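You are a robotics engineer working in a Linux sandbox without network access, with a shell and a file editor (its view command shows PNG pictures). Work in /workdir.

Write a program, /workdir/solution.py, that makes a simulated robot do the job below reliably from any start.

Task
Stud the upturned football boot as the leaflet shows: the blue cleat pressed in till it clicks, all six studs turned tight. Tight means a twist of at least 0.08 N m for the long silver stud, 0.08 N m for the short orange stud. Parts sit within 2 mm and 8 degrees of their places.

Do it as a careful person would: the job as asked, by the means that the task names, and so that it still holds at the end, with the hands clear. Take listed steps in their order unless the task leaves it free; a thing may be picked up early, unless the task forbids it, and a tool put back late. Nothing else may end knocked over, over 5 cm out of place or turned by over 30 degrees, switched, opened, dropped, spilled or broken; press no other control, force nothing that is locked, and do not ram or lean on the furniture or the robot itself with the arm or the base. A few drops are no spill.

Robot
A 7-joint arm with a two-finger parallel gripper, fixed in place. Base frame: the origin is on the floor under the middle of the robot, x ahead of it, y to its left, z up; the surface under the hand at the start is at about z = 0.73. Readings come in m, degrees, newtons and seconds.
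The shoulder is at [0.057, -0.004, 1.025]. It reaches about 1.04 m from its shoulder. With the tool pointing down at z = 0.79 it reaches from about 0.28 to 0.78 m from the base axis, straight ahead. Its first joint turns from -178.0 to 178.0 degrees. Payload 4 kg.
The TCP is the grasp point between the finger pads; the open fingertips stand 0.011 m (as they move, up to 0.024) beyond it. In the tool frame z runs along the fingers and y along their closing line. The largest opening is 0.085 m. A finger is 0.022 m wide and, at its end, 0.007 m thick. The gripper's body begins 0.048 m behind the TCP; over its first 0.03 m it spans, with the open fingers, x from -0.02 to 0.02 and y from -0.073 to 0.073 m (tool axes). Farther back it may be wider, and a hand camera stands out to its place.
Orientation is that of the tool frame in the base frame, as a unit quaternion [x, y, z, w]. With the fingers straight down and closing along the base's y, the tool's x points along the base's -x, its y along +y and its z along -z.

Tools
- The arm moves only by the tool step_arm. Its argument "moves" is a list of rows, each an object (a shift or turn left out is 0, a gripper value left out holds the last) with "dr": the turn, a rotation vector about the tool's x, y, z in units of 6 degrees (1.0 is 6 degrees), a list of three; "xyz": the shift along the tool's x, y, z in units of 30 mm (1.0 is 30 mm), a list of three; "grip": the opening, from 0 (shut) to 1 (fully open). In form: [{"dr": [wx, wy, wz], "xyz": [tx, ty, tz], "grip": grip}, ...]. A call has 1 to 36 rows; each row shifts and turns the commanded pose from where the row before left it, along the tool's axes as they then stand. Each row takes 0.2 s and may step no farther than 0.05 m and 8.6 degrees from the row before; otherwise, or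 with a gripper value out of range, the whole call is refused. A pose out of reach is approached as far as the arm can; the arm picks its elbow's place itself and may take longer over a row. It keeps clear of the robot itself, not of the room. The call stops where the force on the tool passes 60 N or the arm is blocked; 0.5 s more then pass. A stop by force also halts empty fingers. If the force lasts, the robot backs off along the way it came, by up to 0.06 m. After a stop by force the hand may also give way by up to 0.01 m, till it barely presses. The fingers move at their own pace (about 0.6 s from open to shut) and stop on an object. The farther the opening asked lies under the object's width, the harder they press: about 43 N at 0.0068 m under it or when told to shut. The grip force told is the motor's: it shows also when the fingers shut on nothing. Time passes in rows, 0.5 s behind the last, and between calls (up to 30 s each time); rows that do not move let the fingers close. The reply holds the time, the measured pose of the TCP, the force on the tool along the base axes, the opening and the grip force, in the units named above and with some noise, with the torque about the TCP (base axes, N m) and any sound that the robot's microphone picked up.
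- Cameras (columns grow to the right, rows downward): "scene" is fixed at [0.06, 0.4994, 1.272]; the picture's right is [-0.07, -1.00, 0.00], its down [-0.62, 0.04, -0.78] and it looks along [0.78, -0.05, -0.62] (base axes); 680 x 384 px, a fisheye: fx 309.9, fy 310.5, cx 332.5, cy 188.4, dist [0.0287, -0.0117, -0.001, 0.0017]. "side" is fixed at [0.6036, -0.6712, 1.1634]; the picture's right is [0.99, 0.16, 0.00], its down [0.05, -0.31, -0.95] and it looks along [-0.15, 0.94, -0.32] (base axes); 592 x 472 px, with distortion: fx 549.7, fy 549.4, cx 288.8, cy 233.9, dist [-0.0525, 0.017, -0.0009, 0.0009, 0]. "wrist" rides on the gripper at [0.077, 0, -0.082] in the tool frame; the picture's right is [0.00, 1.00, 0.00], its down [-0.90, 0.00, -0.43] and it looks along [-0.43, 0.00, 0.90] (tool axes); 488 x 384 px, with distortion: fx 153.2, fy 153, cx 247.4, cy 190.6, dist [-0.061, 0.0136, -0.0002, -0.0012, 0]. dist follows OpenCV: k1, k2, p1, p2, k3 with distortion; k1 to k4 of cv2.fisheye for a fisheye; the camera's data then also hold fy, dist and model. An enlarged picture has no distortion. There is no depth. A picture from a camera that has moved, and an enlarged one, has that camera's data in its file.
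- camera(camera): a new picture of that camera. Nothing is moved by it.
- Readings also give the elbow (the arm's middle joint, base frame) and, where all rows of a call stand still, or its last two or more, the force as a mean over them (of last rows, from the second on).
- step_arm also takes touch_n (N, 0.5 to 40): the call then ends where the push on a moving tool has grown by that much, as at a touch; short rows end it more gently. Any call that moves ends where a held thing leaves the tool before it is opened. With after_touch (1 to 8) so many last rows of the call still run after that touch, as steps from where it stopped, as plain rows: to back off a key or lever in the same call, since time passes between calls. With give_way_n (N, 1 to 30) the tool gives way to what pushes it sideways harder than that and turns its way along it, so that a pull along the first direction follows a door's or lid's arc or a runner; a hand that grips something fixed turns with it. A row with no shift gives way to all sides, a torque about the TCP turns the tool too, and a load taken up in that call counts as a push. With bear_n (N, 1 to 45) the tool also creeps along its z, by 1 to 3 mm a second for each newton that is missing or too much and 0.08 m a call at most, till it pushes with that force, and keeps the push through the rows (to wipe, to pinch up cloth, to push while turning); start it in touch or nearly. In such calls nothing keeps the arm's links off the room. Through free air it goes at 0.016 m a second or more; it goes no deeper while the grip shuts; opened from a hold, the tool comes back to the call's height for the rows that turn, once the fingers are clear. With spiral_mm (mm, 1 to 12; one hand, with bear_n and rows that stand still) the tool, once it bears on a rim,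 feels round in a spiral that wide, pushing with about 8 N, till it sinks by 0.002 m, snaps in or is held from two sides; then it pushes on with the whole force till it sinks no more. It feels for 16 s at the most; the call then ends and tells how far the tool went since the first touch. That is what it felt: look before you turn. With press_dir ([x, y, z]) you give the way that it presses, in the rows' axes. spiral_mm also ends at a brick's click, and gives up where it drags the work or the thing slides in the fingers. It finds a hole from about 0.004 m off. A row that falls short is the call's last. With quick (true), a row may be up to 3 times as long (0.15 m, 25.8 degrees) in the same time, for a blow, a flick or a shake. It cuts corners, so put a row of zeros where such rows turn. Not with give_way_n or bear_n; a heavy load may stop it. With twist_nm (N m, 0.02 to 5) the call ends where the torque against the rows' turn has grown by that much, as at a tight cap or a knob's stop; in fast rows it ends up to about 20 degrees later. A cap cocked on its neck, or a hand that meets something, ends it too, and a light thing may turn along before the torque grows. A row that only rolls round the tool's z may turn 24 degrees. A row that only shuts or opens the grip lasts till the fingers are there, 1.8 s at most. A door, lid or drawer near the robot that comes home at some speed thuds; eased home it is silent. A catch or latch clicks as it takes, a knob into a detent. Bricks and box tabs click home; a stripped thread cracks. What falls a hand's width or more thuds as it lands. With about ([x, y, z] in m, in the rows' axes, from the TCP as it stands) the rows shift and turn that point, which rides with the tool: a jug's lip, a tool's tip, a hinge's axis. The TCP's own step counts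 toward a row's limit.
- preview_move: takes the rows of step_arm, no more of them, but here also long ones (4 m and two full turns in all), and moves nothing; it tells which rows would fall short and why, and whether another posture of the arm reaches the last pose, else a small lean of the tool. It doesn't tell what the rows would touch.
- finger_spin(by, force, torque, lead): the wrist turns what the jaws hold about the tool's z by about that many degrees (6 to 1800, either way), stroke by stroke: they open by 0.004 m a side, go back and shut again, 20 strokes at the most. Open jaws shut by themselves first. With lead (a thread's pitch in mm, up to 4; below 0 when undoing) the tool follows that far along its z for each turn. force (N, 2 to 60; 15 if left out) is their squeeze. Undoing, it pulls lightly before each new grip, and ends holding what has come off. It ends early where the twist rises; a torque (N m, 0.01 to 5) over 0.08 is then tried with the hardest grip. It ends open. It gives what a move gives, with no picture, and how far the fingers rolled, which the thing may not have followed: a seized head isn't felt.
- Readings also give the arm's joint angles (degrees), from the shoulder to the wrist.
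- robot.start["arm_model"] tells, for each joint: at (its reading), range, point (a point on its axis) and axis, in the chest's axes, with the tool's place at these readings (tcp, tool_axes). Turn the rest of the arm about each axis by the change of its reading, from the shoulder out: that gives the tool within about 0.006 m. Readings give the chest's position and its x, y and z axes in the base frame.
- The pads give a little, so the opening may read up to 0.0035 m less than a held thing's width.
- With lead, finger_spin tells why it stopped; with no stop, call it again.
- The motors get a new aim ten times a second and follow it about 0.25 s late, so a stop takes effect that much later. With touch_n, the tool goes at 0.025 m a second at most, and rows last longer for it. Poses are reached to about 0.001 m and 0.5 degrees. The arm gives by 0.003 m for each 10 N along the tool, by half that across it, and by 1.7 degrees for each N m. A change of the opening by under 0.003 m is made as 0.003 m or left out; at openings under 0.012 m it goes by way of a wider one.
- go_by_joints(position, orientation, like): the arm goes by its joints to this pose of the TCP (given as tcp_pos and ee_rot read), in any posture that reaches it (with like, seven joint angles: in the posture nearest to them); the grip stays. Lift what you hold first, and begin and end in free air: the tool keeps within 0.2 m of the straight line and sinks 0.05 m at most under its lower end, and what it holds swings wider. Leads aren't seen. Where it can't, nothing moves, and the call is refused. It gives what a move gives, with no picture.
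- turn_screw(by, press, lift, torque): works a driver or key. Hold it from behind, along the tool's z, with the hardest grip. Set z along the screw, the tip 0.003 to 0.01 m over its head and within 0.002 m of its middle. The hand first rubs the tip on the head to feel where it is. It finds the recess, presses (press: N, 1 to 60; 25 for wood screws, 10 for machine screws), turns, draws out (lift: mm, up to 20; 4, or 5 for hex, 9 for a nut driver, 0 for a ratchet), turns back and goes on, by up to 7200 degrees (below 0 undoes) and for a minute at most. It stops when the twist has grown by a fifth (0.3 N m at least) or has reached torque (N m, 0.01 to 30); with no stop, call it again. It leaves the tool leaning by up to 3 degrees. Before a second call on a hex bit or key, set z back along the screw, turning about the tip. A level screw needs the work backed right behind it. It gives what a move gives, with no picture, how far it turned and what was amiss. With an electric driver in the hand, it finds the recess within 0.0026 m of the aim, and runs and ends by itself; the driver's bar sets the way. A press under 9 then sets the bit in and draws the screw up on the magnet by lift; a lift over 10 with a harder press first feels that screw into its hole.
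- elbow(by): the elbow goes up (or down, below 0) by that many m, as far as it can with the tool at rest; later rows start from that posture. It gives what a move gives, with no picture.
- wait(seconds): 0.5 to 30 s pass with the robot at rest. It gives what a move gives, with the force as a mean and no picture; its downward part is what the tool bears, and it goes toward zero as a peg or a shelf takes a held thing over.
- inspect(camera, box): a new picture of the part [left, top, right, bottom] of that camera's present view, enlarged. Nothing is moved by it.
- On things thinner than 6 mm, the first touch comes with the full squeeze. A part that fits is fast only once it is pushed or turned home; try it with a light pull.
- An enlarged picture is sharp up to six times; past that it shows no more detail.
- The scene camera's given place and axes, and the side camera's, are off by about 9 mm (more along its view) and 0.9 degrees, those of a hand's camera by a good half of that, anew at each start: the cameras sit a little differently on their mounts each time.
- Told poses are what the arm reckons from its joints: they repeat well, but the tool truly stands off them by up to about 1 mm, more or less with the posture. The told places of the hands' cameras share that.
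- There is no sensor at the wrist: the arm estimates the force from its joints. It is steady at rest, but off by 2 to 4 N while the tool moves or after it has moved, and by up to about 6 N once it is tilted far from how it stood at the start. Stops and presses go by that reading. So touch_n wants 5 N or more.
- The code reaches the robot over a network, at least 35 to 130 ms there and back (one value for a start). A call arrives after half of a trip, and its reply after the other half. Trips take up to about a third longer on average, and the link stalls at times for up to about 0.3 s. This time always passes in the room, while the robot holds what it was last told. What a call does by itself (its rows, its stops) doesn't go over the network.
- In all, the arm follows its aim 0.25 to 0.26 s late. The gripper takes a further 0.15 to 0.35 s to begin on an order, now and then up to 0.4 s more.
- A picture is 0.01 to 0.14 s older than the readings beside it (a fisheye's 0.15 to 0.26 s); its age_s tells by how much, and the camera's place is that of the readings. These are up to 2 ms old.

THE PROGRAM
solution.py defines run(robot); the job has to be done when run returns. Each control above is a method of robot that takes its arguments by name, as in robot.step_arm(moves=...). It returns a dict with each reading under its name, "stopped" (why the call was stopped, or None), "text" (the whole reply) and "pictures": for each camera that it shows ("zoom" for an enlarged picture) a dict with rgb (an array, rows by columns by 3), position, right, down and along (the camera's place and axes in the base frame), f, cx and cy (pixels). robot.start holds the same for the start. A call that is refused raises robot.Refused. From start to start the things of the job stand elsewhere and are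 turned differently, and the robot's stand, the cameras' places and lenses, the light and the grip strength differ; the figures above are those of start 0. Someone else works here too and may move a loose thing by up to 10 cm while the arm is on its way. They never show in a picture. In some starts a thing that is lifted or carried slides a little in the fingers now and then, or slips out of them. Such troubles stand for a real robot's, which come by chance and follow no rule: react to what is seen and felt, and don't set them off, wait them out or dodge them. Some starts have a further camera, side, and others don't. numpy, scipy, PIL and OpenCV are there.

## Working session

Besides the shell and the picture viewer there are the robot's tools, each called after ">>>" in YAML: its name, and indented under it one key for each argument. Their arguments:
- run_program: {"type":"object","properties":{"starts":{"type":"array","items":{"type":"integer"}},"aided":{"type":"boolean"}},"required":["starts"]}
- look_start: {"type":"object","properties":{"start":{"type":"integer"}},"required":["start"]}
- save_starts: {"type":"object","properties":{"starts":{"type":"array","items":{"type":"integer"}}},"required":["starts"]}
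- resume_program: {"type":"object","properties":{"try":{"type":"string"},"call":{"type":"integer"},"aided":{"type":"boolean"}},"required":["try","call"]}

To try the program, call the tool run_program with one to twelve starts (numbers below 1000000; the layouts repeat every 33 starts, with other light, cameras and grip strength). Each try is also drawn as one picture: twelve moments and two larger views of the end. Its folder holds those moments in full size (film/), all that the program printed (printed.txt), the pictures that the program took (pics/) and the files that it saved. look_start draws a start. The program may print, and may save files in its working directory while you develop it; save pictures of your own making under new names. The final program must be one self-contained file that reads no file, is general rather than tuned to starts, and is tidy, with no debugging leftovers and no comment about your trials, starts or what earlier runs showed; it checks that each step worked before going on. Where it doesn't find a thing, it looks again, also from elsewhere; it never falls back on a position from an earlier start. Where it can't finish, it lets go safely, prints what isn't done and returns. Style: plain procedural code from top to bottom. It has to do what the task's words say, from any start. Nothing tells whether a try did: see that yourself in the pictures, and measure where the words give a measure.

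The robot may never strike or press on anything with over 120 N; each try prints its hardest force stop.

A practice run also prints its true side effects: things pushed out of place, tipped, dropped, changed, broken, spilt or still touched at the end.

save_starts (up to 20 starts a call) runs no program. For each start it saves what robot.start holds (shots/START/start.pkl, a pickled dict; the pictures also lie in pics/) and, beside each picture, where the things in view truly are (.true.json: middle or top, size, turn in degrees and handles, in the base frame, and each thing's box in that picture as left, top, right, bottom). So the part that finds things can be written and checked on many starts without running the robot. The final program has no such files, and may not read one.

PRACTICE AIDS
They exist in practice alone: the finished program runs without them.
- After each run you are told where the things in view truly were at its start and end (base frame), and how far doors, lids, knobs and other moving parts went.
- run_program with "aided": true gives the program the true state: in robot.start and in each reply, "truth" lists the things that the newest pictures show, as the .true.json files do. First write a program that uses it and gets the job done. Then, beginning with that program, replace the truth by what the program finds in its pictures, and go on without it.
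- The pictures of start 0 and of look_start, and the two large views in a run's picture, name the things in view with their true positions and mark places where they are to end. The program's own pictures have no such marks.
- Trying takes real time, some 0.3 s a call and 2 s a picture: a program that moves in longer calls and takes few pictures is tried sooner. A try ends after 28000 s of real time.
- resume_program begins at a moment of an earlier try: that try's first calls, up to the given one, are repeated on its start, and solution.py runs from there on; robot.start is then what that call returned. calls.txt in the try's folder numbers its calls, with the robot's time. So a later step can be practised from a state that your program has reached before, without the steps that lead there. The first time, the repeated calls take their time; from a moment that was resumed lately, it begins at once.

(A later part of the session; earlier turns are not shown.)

```bash
cd /workdir && cat src/c_eye.py src/d_fit.py
```

```text
# ---------------------------------------------------------------- pictures

def told_frame(picture):
    axes = np.array([picture["right"], picture["down"], picture["along"]]).T
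    return pose(Rotation.from_matrix(axes).as_matrix(), picture["position"])


def enlarge(pixel, times):
    """An enlarged picture of the hand camera's view round a pixel."""
    size = np.array(S.lens["rgb"].shape[1::-1])
    half = size / times / 2
    pixel = np.clip(pixel, half, size - half)
    picture = S.robot.inspect(camera="wrist", box=np.r_[pixel - half, pixel + half].tolist())["pictures"]["zoom"]
    return SimpleNamespace(rgb=np.asarray(picture["rgb"], np.float32), told=told_frame(picture), f=picture["f"],
                           centre=np.array([picture["cx"], picture["cy"]]) - 0.5, hand=S.hand, width=S.width)


def look(point, times=6):
    """An enlarged picture round a point of the room."""
    lens = S.lens
    matrix = np.array([[lens["f"], 0, lens["cx"]], [0, lens.get("fy", lens["f"]), lens["cy"]], [0, 0, 1]])
    ray = inward(S.hand @ S.mount @ S.mount_error, point)
    pixel = cv2.projectPoints(ray[None], np.zeros(3), np.zeros(3), matrix, np.array(lens.get("dist", np.zeros(5))))[0]
    return enlarge(pixel.ravel(), times)


def eye(view):
    return view.told @ S.mount_error


def project(view, points):
    rays = inward(eye(view), points)
    return rays[..., :2] / np.maximum(rays[..., 2:], 0.01) * view.f * S.focal_error + view.centre


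def on_level(view, pixels, z):
    """Where the rays through pixels meet the level z."""
    flat = (np.asarray(pixels) - view.centre) / (view.f * S.focal_error)
    camera = eye(view)
    rays = np.concatenate([flat, np.ones_like(flat[..., :1])], -1) @ camera[:3, :3].T
    return camera[:3, 3] + rays * (z - camera[2, 3]) / np.minimum(rays[..., 2:], -0.05)


def sample(image, pixels, border=cv2.BORDER_REPLICATE):
    return cv2.remap(image, np.clip(pixels, -9999, 9999).astype(np.float32), None, cv2.INTER_LINEAR, borderMode=border)


def in_picture(view, pixels, rim=3):
    return np.all((pixels > rim) & (pixels < np.array(view.rgb.shape[1::-1]) - 1 - rim), axis=-1)


def viewpoint(point, heading, pitch, distance, above=0):
    """The hand's pose that has a point at a distance from the camera, by an angle above its axis."""
    camera = pose(pointing(heading, pitch)) @ S.mount @ S.mount_error
    return pose(pointing(heading, pitch), point - outward(camera, distance * turn(X, above) @ Z))


# ---------------------------------------------------------------- rack, boot and the camera's mount

def dark_spots(view, middle, reach, radius, pitch):
    """Middles of the round dark holes in a level square round a point, the clearest first."""
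    rim = int(round(1.55 * radius / pitch))
    ticks = np.arange(-int(reach / pitch) - rim, int(reach / pitch) + rim + 1) * pitch
    places = middle + ticks[None, :, None] * X + ticks[:, None, None] * Y
    pixels = project(view, places)
    flat = sample(np.ascontiguousarray(view.rgb[..., 2]), pixels)
    disc = np.clip(np.hypot(*np.mgrid[-rim:rim + 1, -rim:rim + 1]) - radius / pitch + 0.5, 0, 1).astype(np.float32)
    likeness = cv2.matchTemplate(flat, disc, cv2.TM_CCOEFF_NORMED)
    inside, around = (cv2.matchTemplate(flat, mask / mask.sum(), cv2.TM_CCORR) for mask in (1 - disc, disc))
    seen = cv2.erode(in_picture(view, pixels).astype(np.uint8), np.ones_like(disc, np.uint8))[rim:-rim, rim:-rim]
    peaks = ((likeness == cv2.dilate(likeness, np.ones_like(disc, np.uint8))) & (likeness > 0.76)
             & (inside < 0.75 * around) & (around > 30) & (seen > 0))
    spots = []
    for row, column in sorted(np.argwhere(peaks[1:-1, 1:-1]) + 1, key=lambda at: -likeness[tuple(at)]):
        lines = np.array([likeness[row, column - 1:column + 2], likeness[row - 1:row + 2, column]])
        offset = (lines[:, 2] - lines[:, 0]) / (2 * lines @ [-1, 2, -1] + 1e-9)
        spots.append(places[row + rim, column + rim] + np.r_[offset, 0] * pitch)
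    return spots


def hole_near(view, place, radius, reach=0.004):
    spots = dark_spots(view, place, reach, radius, 0.0002)
    return spots[0] if spots else None


def match_holes(spots, pattern):
    """The level frame in which all holes of a pattern fall on spots, or None."""
    spots, best, least = np.reshape(spots, (-1, 3)), None, 0.0035
    span = pattern[-1] - pattern[0]
    scales = np.linalg.norm(spots[:, None] - spots, axis=2) / np.linalg.norm(span)
    for first, last in np.argwhere(np.abs(scales - 1) < 0.07):
        rotation = turn(Z, bearing(spots[last] - spots[first]) - bearing(span))
        holes = spots[first] + scales[first, last] * (pattern - pattern[0]) @ rotation.T
        miss = np.linalg.norm(holes[:, None] - spots, axis=2).min(1)
        if np.sort(miss)[-1] < least:
            best, least = pose(rotation, holes.mean(0) - rotation @ pattern.mean(0)), np.sort(miss)[-1]
    return best


def find_boot():
    """Searches the bench from above, from several places if need be, for the six sockets of the sole."""
    slide(shifted(S.aim, max(0, BENCH_Z + 0.38 - S.aim[2, 3]) * Z), 0.03)
    first = np.clip(bearing(S.hand[:3, 3] - S.arm.shoulder), -30, 30)
    size = np.array(S.lens["rgb"].shape[1::-1])
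    for heading, reach in ((first, 0.39), (0, 0.42), (-45, 0.40), (45, 0.40), (-20, 0.46), (20, 0.46)):
        place = S.arm.shoulder * (X + Y) + reach * turn(Z, heading) @ X + (BENCH_Z + 0.38) * Z
        goal = pose(pointing(heading, 30), place)
        joints = posture(goal)
        if joints is None:
            continue
        swing(goal, S.joints, joints)
        spots = []
        for tile in product((0.5, 0.3, 0.7, 0.12, 0.88), (0.3, 0.5, 0.12)):
            view = enlarge(size * tile, 3.5)
            middle = on_level(view, size / 2, BENCH_Z + SOLE_HEIGHT)
            spots += dark_spots(view, middle, 0.3, SOCKET_RADIUS, 0.0008)[:40]
            boot = match_holes(spots, SOCKETS)
            if boot is not None:
                return boot
    return None


def fit_mount(stations, reach):
    """Fits the camera's mount and the places of rack and boot to the holes in the pictures from some stations.

    At each station the hand may truly stand a little off its told pose.
    Tells how many holes of the rack and of the boot agree with the fit.
    """
    found, patterns = [], ((S.rack, RACK_HOLES, RACK_HOLE_RADIUS), (S.boot, SOCKETS, SOCKET_RADIUS))
    for station, views in enumerate(stations):
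        for view, (index, (frame, holes, radius)) in product(views, enumerate(patterns)):
            for hole in holes[in_picture(view, project(view, outward(frame, holes)))]:
                spot = hole_near(view, outward(frame, hole), radius, reach)
                if spot is not None:
                    scale = np.linalg.norm(spot - eye(view)[:3, 3]) / view.f
                    found.append((index, station, view, hole, project(view, spot), scale))
    if not found:
        return 0, 0

    def misses(values):
        """Each miss in units of its usual size."""
        S.mount_error, S.focal_error = pose(turn(values[3:6], 1), values[:3] * MM), 1 + values[6] / 100
        S.rack, S.boot = frames = [pose(turn(Z, v[3]), v[:3] * MM) for v in (values[7:11], values[11:15])]
        errors = [shifted(turned_about(pose(), views[0].hand[:3, 3], v[:3], 0.15), 0.0004 * v[3:])
                  for views, v in zip(stations, values[15:].reshape(-1, 6))]
        seen = [(project(view, outward(errors[station] @ frames[index], hole)) - pixel) * scale / 0.0001
                for index, station, view, hole, pixel, scale in found]
        heights = [(S.rack[2, 3] - BENCH_Z - RACK_HEIGHT) / 0.0007,
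                   (S.boot[2, 3] - S.rack[2, 3] - SOLE_HEIGHT + RACK_HEIGHT) / 0.0005]
        return np.concatenate(seen + [values[:7] / [4, 4, 8, 0.4, 0.4, 0.5, 0.2], heights, values[15:]])

    start = np.r_[S.mount_error[:3, 3] / MM, turn_between(pose(), S.mount_error), 100 * (S.focal_error - 1),
                  S.rack[:3, 3] / MM, bearing(S.rack[:3, 0]), S.boot[:3, 3] / MM, bearing(S.boot[:3, 0]),
                  np.zeros(6 * len(stations))]
    left = misses(least_squares(misses, start, loss="soft_l1", f_scale=3, max_nfev=100).x)
    agree = np.linalg.norm(left[:2 * len(found)].reshape(-1, 2), axis=1) < 5
    return np.bincount([entry[0] for entry in found], agree, 2)


def find_leaflet():
    """Finds the leaning leaflet by its pale rim; its frame is at the lower corner next to the boot."""
    view = look(outward(S.rack, [-0.23, 0.05, 0.02]), 2)
    paleness = np.log(cv2.GaussianBlur(view.rgb[..., 2], None, 1) + 12)
    along = np.arange(0.01, 0.26, 0.01)[:, None]
    inner, outer = (np.vstack([-along * X + gap * Z, along * Z - gap * X]) for gap in (0.003, -0.003))
    places = outward(S.rack, [-0.2, 0.03, 0.002 - RACK_HEIGHT] + spaced([X, Y], 0.12, 0.003))
    best, found = 0.55, S.leaflet
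    for yaw in range(-12, 13):
        rotation = S.rack[:3, :3] @ turn(Z, yaw) @ turn(X, -LEAFLET_LEAN)
        pixels = [project(view, places[:, None] + rim @ rotation.T) for rim in (inner, outer)]
        steps = np.tanh((sample(paleness, pixels[0]) - sample(paleness, pixels[1])) / 0.3) * in_picture(view, pixels[1])
        scores = np.sqrt(np.maximum(steps.reshape(len(places), 2, -1).mean(2), 0).prod(1))
        if scores.max() > best:
            best, found = scores.max(), pose(rotation, places[scores.argmax()])
    if S.leaflet is None or np.linalg.norm((found - S.leaflet)[:3, 3]) > 0.008:
        S.leaflet = found
    S.boxes = furniture()


def measure_bench():
    """Finds boot, rack and leaflet, and measures them and the camera's mount from several sides."""
    S.boot = find_boot()
    expect(S.boot is not None, "the boot was not found")
    S.rack = S.boot @ pose(place=[0, -0.158, RACK_HEIGHT - SOLE_HEIGHT])
    S.boxes, stations = furniture(), []
    for x, y, heading, pitch, distance in ((0, 0.07, 90, 25, 0.38), (0, 0.06, 0, 20, 0.37), (-0.02, 0.05, -75, 5, 0.36),
                                           (-0.03, 0, -60, 0, 0.2), (0, 0, 20, 15, 0.19), (0.05, 0, 100, 40, 0.2)):
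        aim = outward(S.rack, [x, y, 0])
        if not any(travel(viewpoint(aim, bearing(S.rack[:3, 0]) + heading + other, pitch, distance, 5))
                   for other in (0, 25, -25, -70)):
            continue
        rest()
        if y > 0:
            stations.append([look(outward(frame, [along, 0, 0]), times) for frame, along, times in (
                (S.rack, -0.09, 5), (S.rack, 0.05, 5), (S.boot, -0.09, 5), (S.boot, 0.06, 4))])
        else:
            stations.append([look(aim, 2.6)])
        fit_mount(stations, 0.016)
        if S.leaflet is None:
            find_leaflet()
    expect(min(fit_mount(stations, 0.006)) >= 8, "the holes of the rack and the boot could not be measured")
    S.boxes = furniture()


def set_up(robot):
    start = robot.start
    model = start["arm_model"]
    vars(S).clear()
    S.robot, S.aim, S.held, S.hand_shapes, S.clicked = robot, pose(), None, {}, False
    S.parts, S.fitted, S.doubtful = [], [], []
    note(start)
    S.lens = start["pictures"]["wrist"]
    S.mount, S.mount_error, S.focal_error = np.linalg.inv(S.hand) @ told_frame(S.lens), pose(), 1.0
    S.arm = SimpleNamespace(
        chest=pose(np.array(start["chest axes"]).T, start["chest position"]), at=np.array(model["at"]),
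        points=np.array(model["point"]), axes=unit(np.array(model["axis"])),
        limits=(np.array(model["range"]) + [4, -4]).T,
        hand=pose(np.array(model["tool_axes"]).T, model["tcp"]) @ pose(place=FINGER_END * Z))
    S.arm.shoulder = outward(S.arm.chest, S.arm.points[0] * (X + Y) + S.arm.points[1] * Z)
    S.arm.hand_length = np.linalg.norm(S.arm.hand[:3, 3] - S.arm.points[5])
    S.boxes, S.leaflet, S.leaflet_shifted = robot_stand(), None, False
    S.setbacks, S.brushing, S.chance = 0, 0, np.random.default_rng(0)


# ---------------------------------------------------------------- the parts' shapes and their poses in a picture

def lathed(profile, corners=20):
    return np.array([turn(Z, 360 * k / corners) @ [r, 0, z] for r, z in profile for k in range(corners)]) * MM


def mirrored(corners):
    return np.array([np.multiply(corner, (x, y, 1)) for corner in corners for x in (-1, 1) for y in (-1, 1)]) * MM


@lru_cache
def shape(kind):
    """A part as convex solids, with its edges cut into short bits.

    The origin is the middle of the face that seats on the sole; the thread or tang points along -z.
    """
    if kind == CLEAT:
        post = lathed([(1.35, 0), (2.73, 0.57), (3.3, 1.95), (3.3, 10), (2.73, 11.38), (1.35, 11.95)], 16)
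        solids = [mirrored([(7.05, 1.65, 0), (7.05, 1.65, -5), (5.9, 0.7, -7)]),
                  (mirrored([(6.82, 2.52, 0)])[:, None] + post).reshape(-1, 3)]
    else:
        thread, hexagon = lathed([(2.35, 0), (2.35, -5.4), (1.8, -6)]), lathed([(9.24, 0), (9.24, 8.6)], 6)
        solids = [thread, hexagon, lathed(DOMES[kind])]
    hulls, bits = [ConvexHull(solid) for solid in solids], []
    for hull in hulls:
        for (face, corner), other in np.ndenumerate(hull.neighbors):
            normals = hull.equations[[face, other], :3]
            if face < other and normals[0] @ normals[1] < 0.9999:
                a, b = hull.points[np.delete(hull.simplices[face], corner)]
                count = int(np.linalg.norm(b - a) / 0.0015) + 1
                bits += [[a + (b - a) * (k + 0.5) / count, (b - a) / count, *normals] for k in range(count)]
    solids = [hull.points[hull.vertices] for hull in hulls]
    corners = np.vstack(solids)
    return SimpleNamespace(solids=solids, corners=corners, middle=(corners.min(0) + corners.max(0)) / 2,
                           bits=np.array(bits), planes=[np.unique(hull.equations.round(6), axis=0) for hull in hulls])


def middle(part):
    return outward(part.pose, shape(part.kind).middle)


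def resting(kind, rotation, place, level):
    """The pose of a part that lies on a level with its middle over a place."""
    origin = place - rotation @ shape(kind).middle
    return pose(rotation, np.r_[origin[:2], level - (shape(kind).corners @ rotation[2]).min()])


def behind(planes, points, camera):
    """Which points a convex solid hides from the camera."""
    height, rate = points @ planes[:, :3].T + planes[:, 3] + 0.0001, (camera - points) @ planes[:, :3].T + 1e-12
    crossing = -height / rate
    return np.where(rate < 0, crossing, 0).max(1, initial=0) < np.where(rate > 0, crossing, 1).min(1, initial=1)


def hidden(boxes, points, camera):
    result = np.zeros(len(points), bool)
    for frame, half, _ in boxes:
        planes = np.c_[np.r_[np.eye(3), -np.eye(3)], -np.r_[half, half]]
        result |= behind(planes, inward(frame, points), inward(frame, camera))
    return result


def fingers(view):
    y = view.width / 2 / MM + 0.7
    return [block(view.hand, (-11.5, 11.5), ys, (-70, 0.5)) for ys in ((y, y + 15), (-y - 15, -y))]


def is_sunk(points):
    return gaps(points, S.boxes[1:5]) < -0.0005


def visible_edges(view, kind, frame):
    """Middles and spans of the bits of a part's outline and creases that the camera sees."""
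    camera = eye(view)[:3, 3]
    points, spans, first, second = shape(kind).bits.transpose(1, 0, 2)
    sight = inward(frame, camera) - points
    facing = [(normals * sight).sum(1) > 0 for normals in (first, second)]
    shown = (facing[0] != facing[1]) | (facing[0] & ((first * second).sum(1) < 0.75))
    points, spans = points[shown], spans[shown]
    shown = ~hidden(fingers(view), outward(frame, points), camera) & ~is_sunk(outward(frame, points))
    for planes in shape(kind).planes:
        shown &= ~behind(planes, points, inward(frame, camera))
    return outward(frame, points[shown]), spans[shown] @ frame[:3, :3].T


def edge_field(view, near, spread):
    """The picture's edges as doubled directions, faint and strong ones alike, smeared over a spread in m."""
    scale = view.f / np.linalg.norm(near - eye(view)[:3, 3])
    fine = max(0.8, 0.0002 * scale)
    smooth = np.log(cv2.GaussianBlur(view.rgb, None, fine) + 12) * fine * 2.5 / 8
    across, down = cv2.Sobel(smooth, -1, 1, 0), cv2.Sobel(smooth, -1, 0, 1)
    field = np.dstack([(down ** 2 - across ** 2).sum(2), -2 * (across * down).sum(2)])
    field /= 2 * (cv2.GaussianBlur((across ** 2 + down ** 2).sum(2), None, 3 * fine) + 0.0015)[..., None]
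    return cv2.GaussianBlur(field, None, max(0.3, spread * scale))


def edge_match(view, field, kind, frame, shifts):
    """For each of some shifts: how well a part's edges fall on the picture's, and how much of that runs all one way."""
    points, spans = visible_edges(view, kind, frame)
    if len(points) < 10:
        return np.zeros((2, len(shifts)))
    pixels = project(view, points)
    steps = (project(view, points + spans) - pixels) @ [1, 1j]
    outline = cv2.arcLength(cv2.convexHull(pixels.astype(np.float32)), True)
    doubled = steps ** 2 / (np.abs(steps) + 1e-9) / np.sqrt(np.abs(steps).sum() * outline)
    seen = sample(field, project(view, points + shifts[:, None]), cv2.BORDER_CONSTANT)
    matches = (seen * np.c_[doubled.real, doubled.imag]).sum(2)
    return matches.sum(1), np.abs(matches @ np.exp(2j * np.angle(steps)))


def blue_patch(view, near):
    """A picture of half the size: 1 where it is blue round a point, -1 for wood and pale things, 0 in deep shade."""
    red, _, blue = np.log(cv2.pyrDown(view.rgb) + 12).transpose(2, 0, 1)
    reach = 0.025 * view.f / np.linalg.norm(near - eye(view)[:3, 3])
    close = np.linalg.norm(2 * np.indices(red.shape)[::-1].transpose(1, 2, 0) - project(view, near), axis=2) < reach
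    limit = np.where(red > np.log(100), 0.3, -0.05)
    ground = np.clip(np.minimum((limit - blue + red) / 0.15, (red - np.log(35)) / 0.35), 0, 1)
    return (np.clip((blue - red - 0.35) / 0.2, 0, 1) * close - ground).astype(np.float32)


def patch_mismatch(view, patch, kind, frame, shifts):
    """The blue outside a part's silhouette and the ground inside it, as a share of its area, for each shift."""
    solids = [outward(frame, solid) for solid in shape(kind).solids]
    if is_sunk(solids[0].mean(0)[None])[0]:
        solids = solids[1:]
    outlines = [project(view, solid) / 2 for solid in solids]
    corner = np.vstack(outlines).min(0) - 2
    size = np.minimum(np.ptp(np.vstack(outlines), axis=0) + 5, 300).astype(int)
    fine = np.zeros(4 * size[::-1], np.float32)
    for outline in outlines:
        cv2.fillConvexPoly(fine, cv2.convexHull((4 * (outline - corner) + 2).astype(np.int32)), 1)
    mask = cv2.resize(fine, tuple(size), interpolation=cv2.INTER_AREA)
    covered = cv2.filter2D(patch, -1, mask, anchor=(0, 0), borderType=cv2.BORDER_CONSTANT)
    centre = outward(frame, shape(kind).middle)
    corners = corner + (project(view, centre + shifts) - project(view, centre)) / 2
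    return (np.maximum(patch, 0).sum() - sample(covered, corners[None], cv2.BORDER_CONSTANT)[0]) / mask.sum()


def spaced(directions, reach, step):
    ticks = np.arange(-int(reach / step), int(reach / step) + 1) * step
    return np.array(list(product(ticks, repeat=len(directions)))) @ np.array(directions)


def turned_about(frame, pivot, axis, degrees):
    rotation = turn(axis, degrees)
    return pose(rotation, pivot - rotation @ pivot) @ frame


def fit_pose(view, kind, guesses, directions, reach, axis=None):
    """The best pose near any guess, shifted along directions and turned about an axis, and how well it fits."""
    def best(frame):
        scores = edge_match(view, field, kind, frame, shifts)[0]
        if kind == CLEAT:
            scores += 0.4 - 3 * patch_mismatch(view, patch, kind, frame, shifts)
        return shifted(frame, shifts[scores.argmax()]), scores.max()

    near = outward(guesses[0], shape(kind).middle)
    patch, field, shifts = blue_patch(view, near), edge_field(view, near, 0.0005), spaced(directions, reach, 0.0007)
    fits = [best(guess) for guess in guesses]
    for keep, step in ((10, 0.0004), (5, 0.0002), (3, 0.0001)):
        field, shifts = edge_field(view, near, step / 2), spaced(directions, 2.1 * step, step)
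        turns = [(Z, 0)] if axis is None else [(axis, k * step / 0.00014) for k in range(-2, 3)]
        fits = [max((best(turned_about(frame, outward(frame, shape(kind).middle), *by)) for by in turns),
                    key=lambda fit: fit[1]) for frame, _ in sorted(fits, key=lambda fit: -fit[1])[:keep]]
    return max(fits, key=lambda fit: fit[1])
```

```bash
cd /workdir && cat src/e_find.py src/f_plan.py
```

```text
# ---------------------------------------------------------------- finding the loose parts

def sight_gap(point, hand):
    """By how much the camera's line of sight to a point clears the boot and the room; below 0 where it is barred."""
    return gaps(np.linspace(point, (hand @ S.mount)[:3, 3], 60), S.boxes[3:]).min()


def watch(point, distance, liked=80):
    """Brings the camera to where it sees a point, at about a distance and a heading; tells whether it could."""
    goals, boxes = [], obstacles()
    for heading, pitch, farther in product(range(-90, 270, 30), (15, 0, 30, -15, 45, 60), (0, 0.05, 0.1)):
        goal = viewpoint(point, bearing(S.rack[:3, 0]) + heading, pitch, distance + farther, 20)
        goals.append((abs(pitch - 15) + 300 * farther + 0.1 * abs(heading - liked) + 10 * variation(), goal))
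    for goal in cheapest(goals):
        if hand_room(goal, S.width, boxes) > 0.01 and sight_gap(point, goal) > 0 and travel(goal):
            rest()
            return True
    return False


def odd_spots(view, centre, least):
    """Places on a level where something of a part's size stands out from its ground, the clearest first."""
    places = centre + spaced([X, Y], 0.2005, MM).reshape(401, 401, 3)
    pixels = project(view, places)
    flat = sample(cv2.GaussianBlur(view.rgb, None, 1), pixels)
    contrast = np.log((flat + 12) / (cv2.medianBlur(flat.astype(np.uint8), 41) + 12.0))
    oddness = np.minimum(np.hypot((contrast[..., 0] - contrast[..., 2]) / 0.3, contrast.mean(2) / 0.7), 1) ** 2
    oddness = cv2.GaussianBlur(oddness * in_picture(view, pixels), None, 5)
    peaks = (oddness == cv2.dilate(oddness, np.ones((13, 13)))) & (oddness > least) & in_picture(view, pixels, 10)
    return places[peaks][np.argsort(-oddness[peaks])]


def kind_at(view, place):
    red, green, blue = np.log(sample(view.rgb, project(view, place + spaced([X, Y], 0.006, 0.0005))[None])[0].T + 12)
    if np.percentile(blue - red, 70) > 0.5:
        return CLEAT
    return ORANGE if np.percentile(red - green, 70) > 0.37 else SILVER


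def fit_standing(view, kind, seats):
    """The best fit of a part that stands upright on one of some seats, which are poses."""
    guesses = [seat @ pose(turn(Z, yaw)) for seat in seats for yaw in range(0, 10 if kind == CLEAT else 60, 10)]
    return fit_pose(view, kind, guesses, [X, Y], 0.0015, Z)


def identify(view, spot, kind, least=FAIR_FIT):
    """The loose part of a kind that a picture shows in the direction of a spot, or None.

    Edges that run all one way count half, since any straight rim gives those.
    """
    pixel, places = project(view, spot), []
    for frame, half, _ in supports():
        level = frame[2, 3] + half[2]
        place = on_level(view, pixel, level + 0.008)
        if (np.abs(inward(frame, place)[:2]) < half[:2] + 0.003).all() and gaps([place], S.boxes)[0] > -0.0035:
            places.append((place, level))
    holes = np.vstack([rack_holes(kind), outward(S.rack, RACK_SLOT + spaced([X], 0.0055 * (kind != CLEAT), 0.0025))])
    fits = [fit_standing(view, kind, [pose(S.rack[:3, :3], hole)]) for hole in holes
            if np.linalg.norm(on_level(view, pixel, hole[2] + 0.008)[:2] - hole[:2]) < 0.012]
    usual = [rest for rest in RESTS[kind] if rest[0] > 0 or not fits]
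    propped = [(tilt, roll, 360) for tilt in range(15, 180, 15) for roll in (90, 0)]
    is_missed = S.setbacks > 1 and kind == kind_at(view, spot) == JOBS[len(S.fitted)][0]
    for rests, reach in [(usual, 0.008)] + [(usual + propped, 0.011)] * is_missed:
        guesses = [resting(kind, turn(Z, yaw) @ turn(Y, tilt) @ turn(Z, roll), place, level)
                   for place, level in places for tilt, roll, period in rests for yaw in range(0, period, 10)]
        if guesses:
            frame, score = fit_pose(view, kind, guesses, [X, Y], reach, Z)
            if gaps(outward(frame, shape(kind).corners), S.boxes[1:3]).min() > -0.003:
                fits.append((frame, score))
        frame, score = max(fits, key=lambda fit: fit[1], default=(None, 0))
        if score > GOOD_FIT:
            break
    if not fits:
        return None
    _, (one_way,) = edge_match(view, edge_field(view, frame[:3, 3], 0), kind, frame, np.zeros((1, 3)))
    return SimpleNamespace(kind=kind, pose=frame, score=score, moves=0) if score - one_way / 2 > least else None


def rack_holes(kind):
    return outward(S.rack, [RACK_SLOT] if kind == CLEAT else RACK_HOLES[[4, 3, 5, 2, 1, 0]])


def doubts(place, within=0.008):
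    """How often the hand has failed at a part near a place."""
    return sum(np.linalg.norm(place - other) < within for other in S.doubtful)


def survey(wanted):
    """Finds the loose parts. Looks harder and farther afield while none of the wanted kind is seen."""
    near = [(0, 0.03, -0.008), (-0.14, 0.03, -0.008), (0.16, 0.03, -0.008)]
    far = [(0.1, 0.18, 0), (0, 0.145, 0), (0.03, 0.158, 0.127), (0.2, 0.18, -0.008), (-0.145, 0.18, -0.008),
           (0, 0.24, -0.008), (-0.3, -0.04, -0.008), (0.35, -0.02, -0.008)]
    found = []
    grip(0.025)
    for number, station in enumerate(near + near + far):
        thorough, centre = number >= len(near), outward(S.rack, station)
        is_seen = any(part.kind == wanted and part.score > FAINT_FIT for part in found)
        if is_seen and (thorough or len(found + S.fitted) >= len(JOBS)):
            break
        if not watch(centre + 0.01 * Z, *((0.22, 0) if thorough else (0.27, 80))):
            continue
        if number == 0:
            find_leaflet()
        overview = look(centre, 2.3)
        spots = odd_spots(overview, centre, 0.35 if thorough else 0.58)
        spots = [spot for spot in spots[~hidden(fingers(overview), spots + 0.004 * Z, eye(overview)[:3, 3])]
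                 if sight_gap(spot + 0.004 * Z, S.hand) > -0.012 * thorough and gaps([spot], supports())[0] < 0.015]
        for spot in spots[:14]:
            if is_new(spot, found, 0.013):
                view = look(spot)
                kind = kind_at(view, spot)
                part = identify(view, spot, kind, FAINT_FIT if kind == SILVER else FAIR_FIT)
                if part is not None and is_new(middle(part), found, 0.009):
                    part.score -= 0.2 * max(doubts(middle(part)) - (part.score > GOOD_FIT), 0) * (part.score < SURE_FIT)
                    found.append(part)
    S.parts = []
    for part in sorted(found, key=lambda part: -part.score):
        missing = [kind for kind, _ in JOBS[len(S.fitted):]].count(part.kind)
        better = [other.kind for other in S.parts].count(part.kind)
        if better < missing and (part.score > FAINT_FIT or not better):
            S.parts.append(part)


def is_new(place, found, distance):
    return all(np.linalg.norm(middle(part) - place) > distance for part in found + S.fitted)


# ---------------------------------------------------------------- planning

def variation():
    """A random extra cost that grows with the setbacks, so that a failed choice is not simply repeated."""
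    return S.chance.random() * min(max(S.setbacks - 1, 0), 3)


def cheapest(options):
    return [option for _, option in sorted(options, key=lambda pair: pair[0])]


def way_out(hand):
    """The way, for each m of rise, by which the fingers leave a part: up and back, or aslant where that is barred."""
    straight = unit(unit(Z - hand[2, 1] * hand[:3, 1]) - hand[:3, 2])
    ways = [turn(hand[:3, 1], slant) @ straight for slant in (0, 20, -20, 40, -40)]
    ways = [way / way[2] for way in ways if way[2] > 0.45]
    return next((way for way in ways if hand_room(shifted(hand, RISE * way), 0.028, S.boxes) > 0.004), ways[0])


def backed_off(hand, rise=RISE):
    return shifted(hand, rise * way_out(hand))


def can_reach(hand, opening, boxes):
    """Whether the hand has room at a pose and on its way there, and the arm can follow."""
    if hand_room(hand, opening, boxes) < 0.0005:
        return False
    way = way_out(hand)
    if any(hand_room(shifted(hand, rise * way), opening, boxes) < room
           for rise, room in ((RISE, 0.0035), (0.008, 0.0005), (0.02, 0.001))):
        return False
    joints = posture(shifted(hand, RISE * way))
    return joints is not None and solve_joints(hand, joints) is not None


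def opening_for(part, hand):
    return np.ptp(outward(part.pose, shape(part.kind).corners) @ hand[:3, 1]) + 0.007


def is_upright(part):
    return angle(part.pose[:3, 2], Z) < 10


def top_hold(roll, lean):
    """The hand's pose, in a part's frame, that holds it from above with the fingers just clear of its seat."""
    rotation = pointing(roll, lean)
    return pose(rotation, (min(lean / 3, 2 + lean / 7) * turn(Z, roll) @ X + (2 + 11 * rotation[2, 0]) * Z) * MM)


def top_grasp(part, work):
    """The hand's pose that takes an upright part by two flat sides, or None."""
    boxes, options = obstacles(part), []
    for roll in (work.heading, work.heading + 180) if part.kind == CLEAT else range(0, 360, 60):
        hand = part.pose @ top_hold(roll, work.lean)
        options.append((abs(wrapped(heading_of(hand) - bearing(S.boot[:3, 0]) - work.heading)), hand))
    return next((hand for hand in cheapest(options) if can_reach(hand, opening_for(part, hand), boxes)), None)


def can_set(place, held, opening, boxes):
    """Whether the hand can bring a part, as it holds it, down into an upright place."""
    low, high = (shifted(place, height * Z) @ np.linalg.inv(held) for height in (0.004, 0.026))
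    return (hand_room(low, opening - 0.006, boxes) > 0 and can_reach(low, opening + 0.004, boxes)
            and hand_room(high, opening, boxes) > 0.003 and posture(high) is not None)


def rack_place(kind, held, opening, boxes):
    """A free pose in the rack that a held part can be brought to, and then taken from above; or None."""
    unturned = heading_of(np.linalg.inv(held))
    yaws = (0, 180) if kind == CLEAT else np.array([75, 90, 60, 105, 120, 45, 135, 20, 0]) - unturned
    for hole, yaw in product(rack_holes(kind), yaws):
        place = pose(S.rack[:3, :3] @ turn(Z, yaw), hole)
        if gaps([hole + 0.014 * Z], boxes)[0] > 0.011 and can_set(place, held, opening, boxes) and any(
                can_reach(pose(S.rack[:3, :3] @ pointing(heading), hole + 0.003 * Z), 0.03, boxes)
                for heading in (0, 180)):
            return place
    return None


def slot_place(kind, held, opening, boxes):
    """The pose in the sole's slot that a held cleat can be brought to, or None."""
    places = [S.boot @ pose(turn(Z, yaw), SOLE_SLOT) for yaw in (0, 180) if kind == CLEAT]
    return next((place for place in places if can_set(place, held, opening, boxes)), None)


def side_hold(roll, lean, depth, higher=0):
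    """The hand's pose, in a part's frame, that holds it from the side and leaves its thread or tang free."""
    rotation = pointing(roll, lean)
    aside = 11 + higher + (depth * np.cos(np.radians(lean)) - 5) / np.sin(np.radians(lean))
    return pose(rotation, (4.3 * Z + rotation @ [aside, 0, depth]) * MM)


def side_grasp(part, boxes):
    """The hand's pose that takes a lying part so that it can be stood up in the rack, or else in the sole; or None."""
    if part.kind == CLEAT:
        holds = product(range(0, 360, 90), (82, 86, 90, 60), (6, 4.5, 3.3, 2.3, 1.8), (0, 3.5))
    else:
        holds = product(range(0, 360, 30), (82, 86, 90, 74, 60, 45), (6, 5.4, 4.4, 3.7), [0])
    options, grown = [], [(frame, half + 0.0012, rounding) for frame, half, rounding in boxes]
    for roll, lean, depth, higher in holds:
        hand = part.pose @ side_hold(roll, lean, depth, higher)
        if hand[2, 2] < -0.7 and hand_room(hand, opening_for(part, hand), boxes) > 0:
            options.append((0.1 * abs(lean - 80) - depth + higher + 5 * abs(hand[2, 1]) + variation(), hand))
    for place_for, hand in product((rack_place, slot_place), cheapest(options)):
        opening, held = opening_for(part, hand), np.linalg.inv(hand) @ part.pose
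        if can_reach(hand, opening, boxes) and place_for(part.kind, held, opening, grown) is not None:
            return hand
    return None


def loose_grasps(part):
    """All poses of the hand that pinch a part well enough to lay it elsewhere, the surest first."""
    corners, options = outward(part.pose, shape(part.kind).corners), []
    tilt = angle(part.pose[:3, 2], Z)
    first = bearing(part.pose[:3, 2 if 10 < tilt < 170 else 0])
    for yaw, lean, pitch in product(range(0, 360, 10), (0, -6, 6, -12, 12, -20, 20, -30, 30), range(-40, 73, 8)):
        rotation = pointing(first + yaw) @ turn(X, lean) @ turn(Y, pitch)
        local = corners @ rotation
        contacts = np.array([local[np.abs(local[:, 1] - side) < 0.0005].mean(0)
                             for side in (local[:, 1].min(), local[:, 1].max())])
        skew = np.linalg.norm((contacts[1] - contacts[0])[[0, 2]]) / np.ptp(local[:, 1])
        points, wanted = hand_shape(opening_for(part, pose(rotation)))
        lowest = (points @ rotation[2] - wanted).min()
        for aside in (0, -0.004, 0.004, -0.0075, 0.0075):
            centre = rotation @ (contacts.mean(0) + aside * X)
            deepest = min(0.007, (centre[2] + lowest - corners[:, 2].min() - 0.001) / -rotation[2, 2])
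            for depth in np.arange(deepest, 0.002, -0.0025) if skew < 0.25 else []:
                cost = 15 * skew + abs(lean) / 15 + abs(pitch) / 30 + 150 * abs(aside) - 600 * min(depth, 0.006)
                options.append((cost + variation(), pose(rotation, centre + depth * rotation[:, 2])))
    return cheapest(options)


def free_spots(part, boxes):
    """Places on the bench with room round them, best those a little behind the rack."""
    places = outward(S.rack, lattice((-130, 220), (-6, 84), (-8, -8), 5))
    room = np.minimum(gaps(places, boxes[1:]), 0.026)
    distance = np.linalg.norm(places - middle(part), axis=1)
    merit = room - 0.01 * distance - 0.1 * np.abs(inward(S.rack, places)[:, 1] - 0.04)
    spots = []
    for index in np.argsort(-merit):
        is_apart = all(np.linalg.norm(places[index] - spot) > 0.033 for spot in spots)
        if room[index] > 0.02 and is_apart and not doubts(places[index], 0.012):
            spots.append(places[index])
    return spots[:12]


def slope(kind, frame):
    """The sine of the angle by which a part is off lying on its side; for the cleat, on its broad side."""
    return np.hypot(frame[2, 2], frame[2, 0] * (kind == CLEAT))


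def topples(part, hand):
    """Whether a grasp of a part that stands on an end lets the slanted fingers lay it on its side."""
    if abs(hand[2, 1]) > 0.1 or slope(part.kind, part.pose) < 0.9:
        return False
    pitch, steepest = (60, 0.55) if part.kind == CLEAT else (50, 0.35)
    put = pose(pointing(0, pitch))
    lying = put @ np.linalg.inv(hand) @ part.pose
    underside, finger_end = (outward(frame, points)[:, 2].min()
                             for frame, points in ((lying, shape(part.kind).corners), (put, hand_shape(0.02)[0])))
    return slope(part.kind, lying) < steepest and underside < finger_end + 0.002


def varied(part, hands, count):
    """The first few of the hand's poses at a part that differ clearly from each other and can be reached."""
    boxes, chosen = obstacles(part), []
    for hand in hands:
        if len(chosen) < count and all(np.abs(hand - other).max() > 0.2 for other in chosen) and can_reach(
                hand, opening_for(part, hand), boxes):
            chosen.append(hand)
    return chosen


def relaying(part):
    """The hand's poses that take a part and lay it down in a handier way, or None.

    Best is a place from which it can be stood up next; else one where it lies on its side; else any with room.
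    """
    boxes, level = obstacles(part), S.rack[2, 3] - RACK_HEIGHT
    directions = bearing(S.rack[:3, 0]) + np.array([-80, -100, -65, -115, -45, 0, 45, 90, 135, 180])
    places = list(product(free_spots(part, boxes), directions))
    if part.moves:
        S.chance.shuffle(places)
    tilt, roll, _ = RESTS[part.kind][0]

    @lru_cache
    def is_handy(index):
        spot, direction = places[index]
        rotation = turn(Y, tilt) @ turn(Z, roll)
        poses = [resting(part.kind, turn(Z, direction + off) @ rotation, spot + aside * S.rack[:3, 1], level)
                 for off, aside in ((0, 0), (-6, -0.0015), (6, -0.0015), (0, 0.0015))]
        return all(side_grasp(SimpleNamespace(kind=part.kind, pose=lying), boxes) is not None for lying in poses)

    hands, options = loose_grasps(part), []
    grasps = varied(part, [hand for hand in hands if topples(part, hand)], 4) + varied(part, hands, 14)
    for (rank, hand), (index, (spot, direction)) in product(enumerate(grasps), enumerate(places)):
        for tipping in range(-45, 91, 15) if slope(part.kind, part.pose) > 0.2 and abs(hand[2, 1]) < 0.1 else [0]:
            tipped = turn(hand[:3, 1], tipping) @ part.pose[:3, :3]
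            aslant = slope(part.kind, tipped)
            if tipping == 0 or aslant < 0.55:
                lying = resting(part.kind, turn(Z, direction - bearing(tipped[:, 2])) @ tipped, spot, level)
                cost = rank + 0.02 * index + 3 * aslant + (aslant > [0.2, 0.3, 0.55]) @ [7, 8, 20] + variation()
                move = (hand, lying @ np.linalg.inv(part.pose) @ hand)
                options += [(cost, (move, index)), (cost + 8, (move, None))]
    for (hand, put), index in cheapest(options):
        opening = opening_for(part, hand) + 0.008
        if can_reach(shifted(put, 0.004 * Z), opening, boxes) and (index is None or is_handy(index)):
            return hand, put
    return None


def raking_pose(part, rotation, way, height):
    """The hand's pose that has the fingertips, at a height over the part's ground, just behind it along a way."""
    corners, points = outward(part.pose, shape(part.kind).corners), hand_shape(RAKE_OPENING)[0] @ rotation.T
    lowest = points[points[:, 2] < points[:, 2].min() + 0.003]
    hand = pose(rotation, np.r_[(middle(part) - lowest.mean(0))[:2], corners[:, 2].min() + height - points[:, 2].min()])
    while hand_room(hand, RAKE_OPENING, [box_round(part)]) < 0.001:
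        hand = shifted(hand, -0.002 * unit(way))
    return hand


def raking(part):
    """The hand's poses from and to which the nearly shut fingers push a part out of a tight place, or None."""
    boxes, corners, options = obstacles(part), outward(part.pose, shape(part.kind).corners), []
    for direction, length in product(range(0, 360, 15), (0.025, 0.04, 0.06)):
        way = length * turn(Z, direction) @ X
        before, after = (np.minimum(gaps(place + np.outer([0, 0.11], Z), boxes[1:]), [0.025, 0.08]).sum()
                         for place in (middle(part), middle(part) + way))
        if (after > before + 0.008 and inward(S.rack, middle(part) + way)[1] > -0.03
                and all(gaps(corners + share * way + 0.002 * Z, boxes).min() > 0 for share in np.linspace(0.2, 1, 5))):
            options += [(-1000 * after + 100 * length + pitch / 10 + 1000 * height + 5 * variation(),
                         (pointing(direction + heading, pitch), way, height))
                        for heading, pitch in product((180, 165, 195, 0, 90, 270), range(0, 71, 10))
                        for height in (0.003, 0.0115) if height < np.ptp(corners[:, 2]) - 0.003]
    for rotation, way, height in cheapest(options):
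        hand = raking_pose(part, rotation, way, height)
        if all(can_reach(shifted(hand, share * way), RAKE_OPENING, boxes) for share in (0, 1.1, 0.3, 0.7)):
            return hand, shifted(hand, 1.1 * way)
    return None


def after_stroke(joints, work):
    """About the posture in which a stroke ends: the arm shares a turn among its joints, so the elbow swings out."""
    shares = np.array([1, 1, 1, 1, 1, 1, 1 if work.lean else 0.55])
    for _ in range(0, work.stroke, 5):
        hand, points, axes = forward(joints)
        jacobian = np.c_[np.cross(axes, hand[:3, 3] - points), axes].T
        joints = joints - 5 * shares * np.linalg.pinv(jacobian * shares)[:, 5]
    return joints


def plan_work(kind, target):
    """How the hand is to stand over a place on the sole: its heading, its lean and the stroke it has room for; or None.

    The hand leans where the place is too far away, or the wall too near, for it to stand upright.
    """
    boxes, options = S.boxes[len(supports()):], []
    for lean in (0, 10, 15, 20, 25, 30, 35):
        merits = {}
        for heading in range(0, 360, 10):
            hand = pose(S.boot[:3, :3], target) @ top_hold(heading, lean)
            stretch = np.linalg.norm(outward(backed_off(hand, 0.025), -S.arm.hand_length * Z) - S.arm.shoulder)
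            roll = wrapped(heading_of(hand) - bearing(target - S.arm.shoulder))
            room = hand_room(hand, 0.025, boxes)
            merits[heading] = min(room / 0.007 - 0.15, (0.72 - stretch) / 0.025, (158 - abs(roll)) / 15, 1)
        for heading, stroke in product(range(0, 360, 90), [0]) if kind == CLEAT else product(merits, (120, 60)):
            merit = min(merits[(heading - rolled) % 360] for rolled in range(0, stroke + 1, 10))
            if merit > 0 and (lean == 0 or stroke < 120):
                options.append((lean - 25 * merit - stroke / 12 + abs(wrapped(heading - stroke / 2)) / 30,
                                SimpleNamespace(heading=heading, lean=lean, stroke=stroke, seat=target, turned=None)))
    for work in cheapest(options):
        first, last = (posture(pose(S.boot[:3, :3], target) @ top_hold(work.heading - rolled, work.lean))
                       for rolled in (0, work.stroke))
        if first is not None and last is not None and arm_room(after_stroke(first, work)) > 0:
            return work
    return None
```

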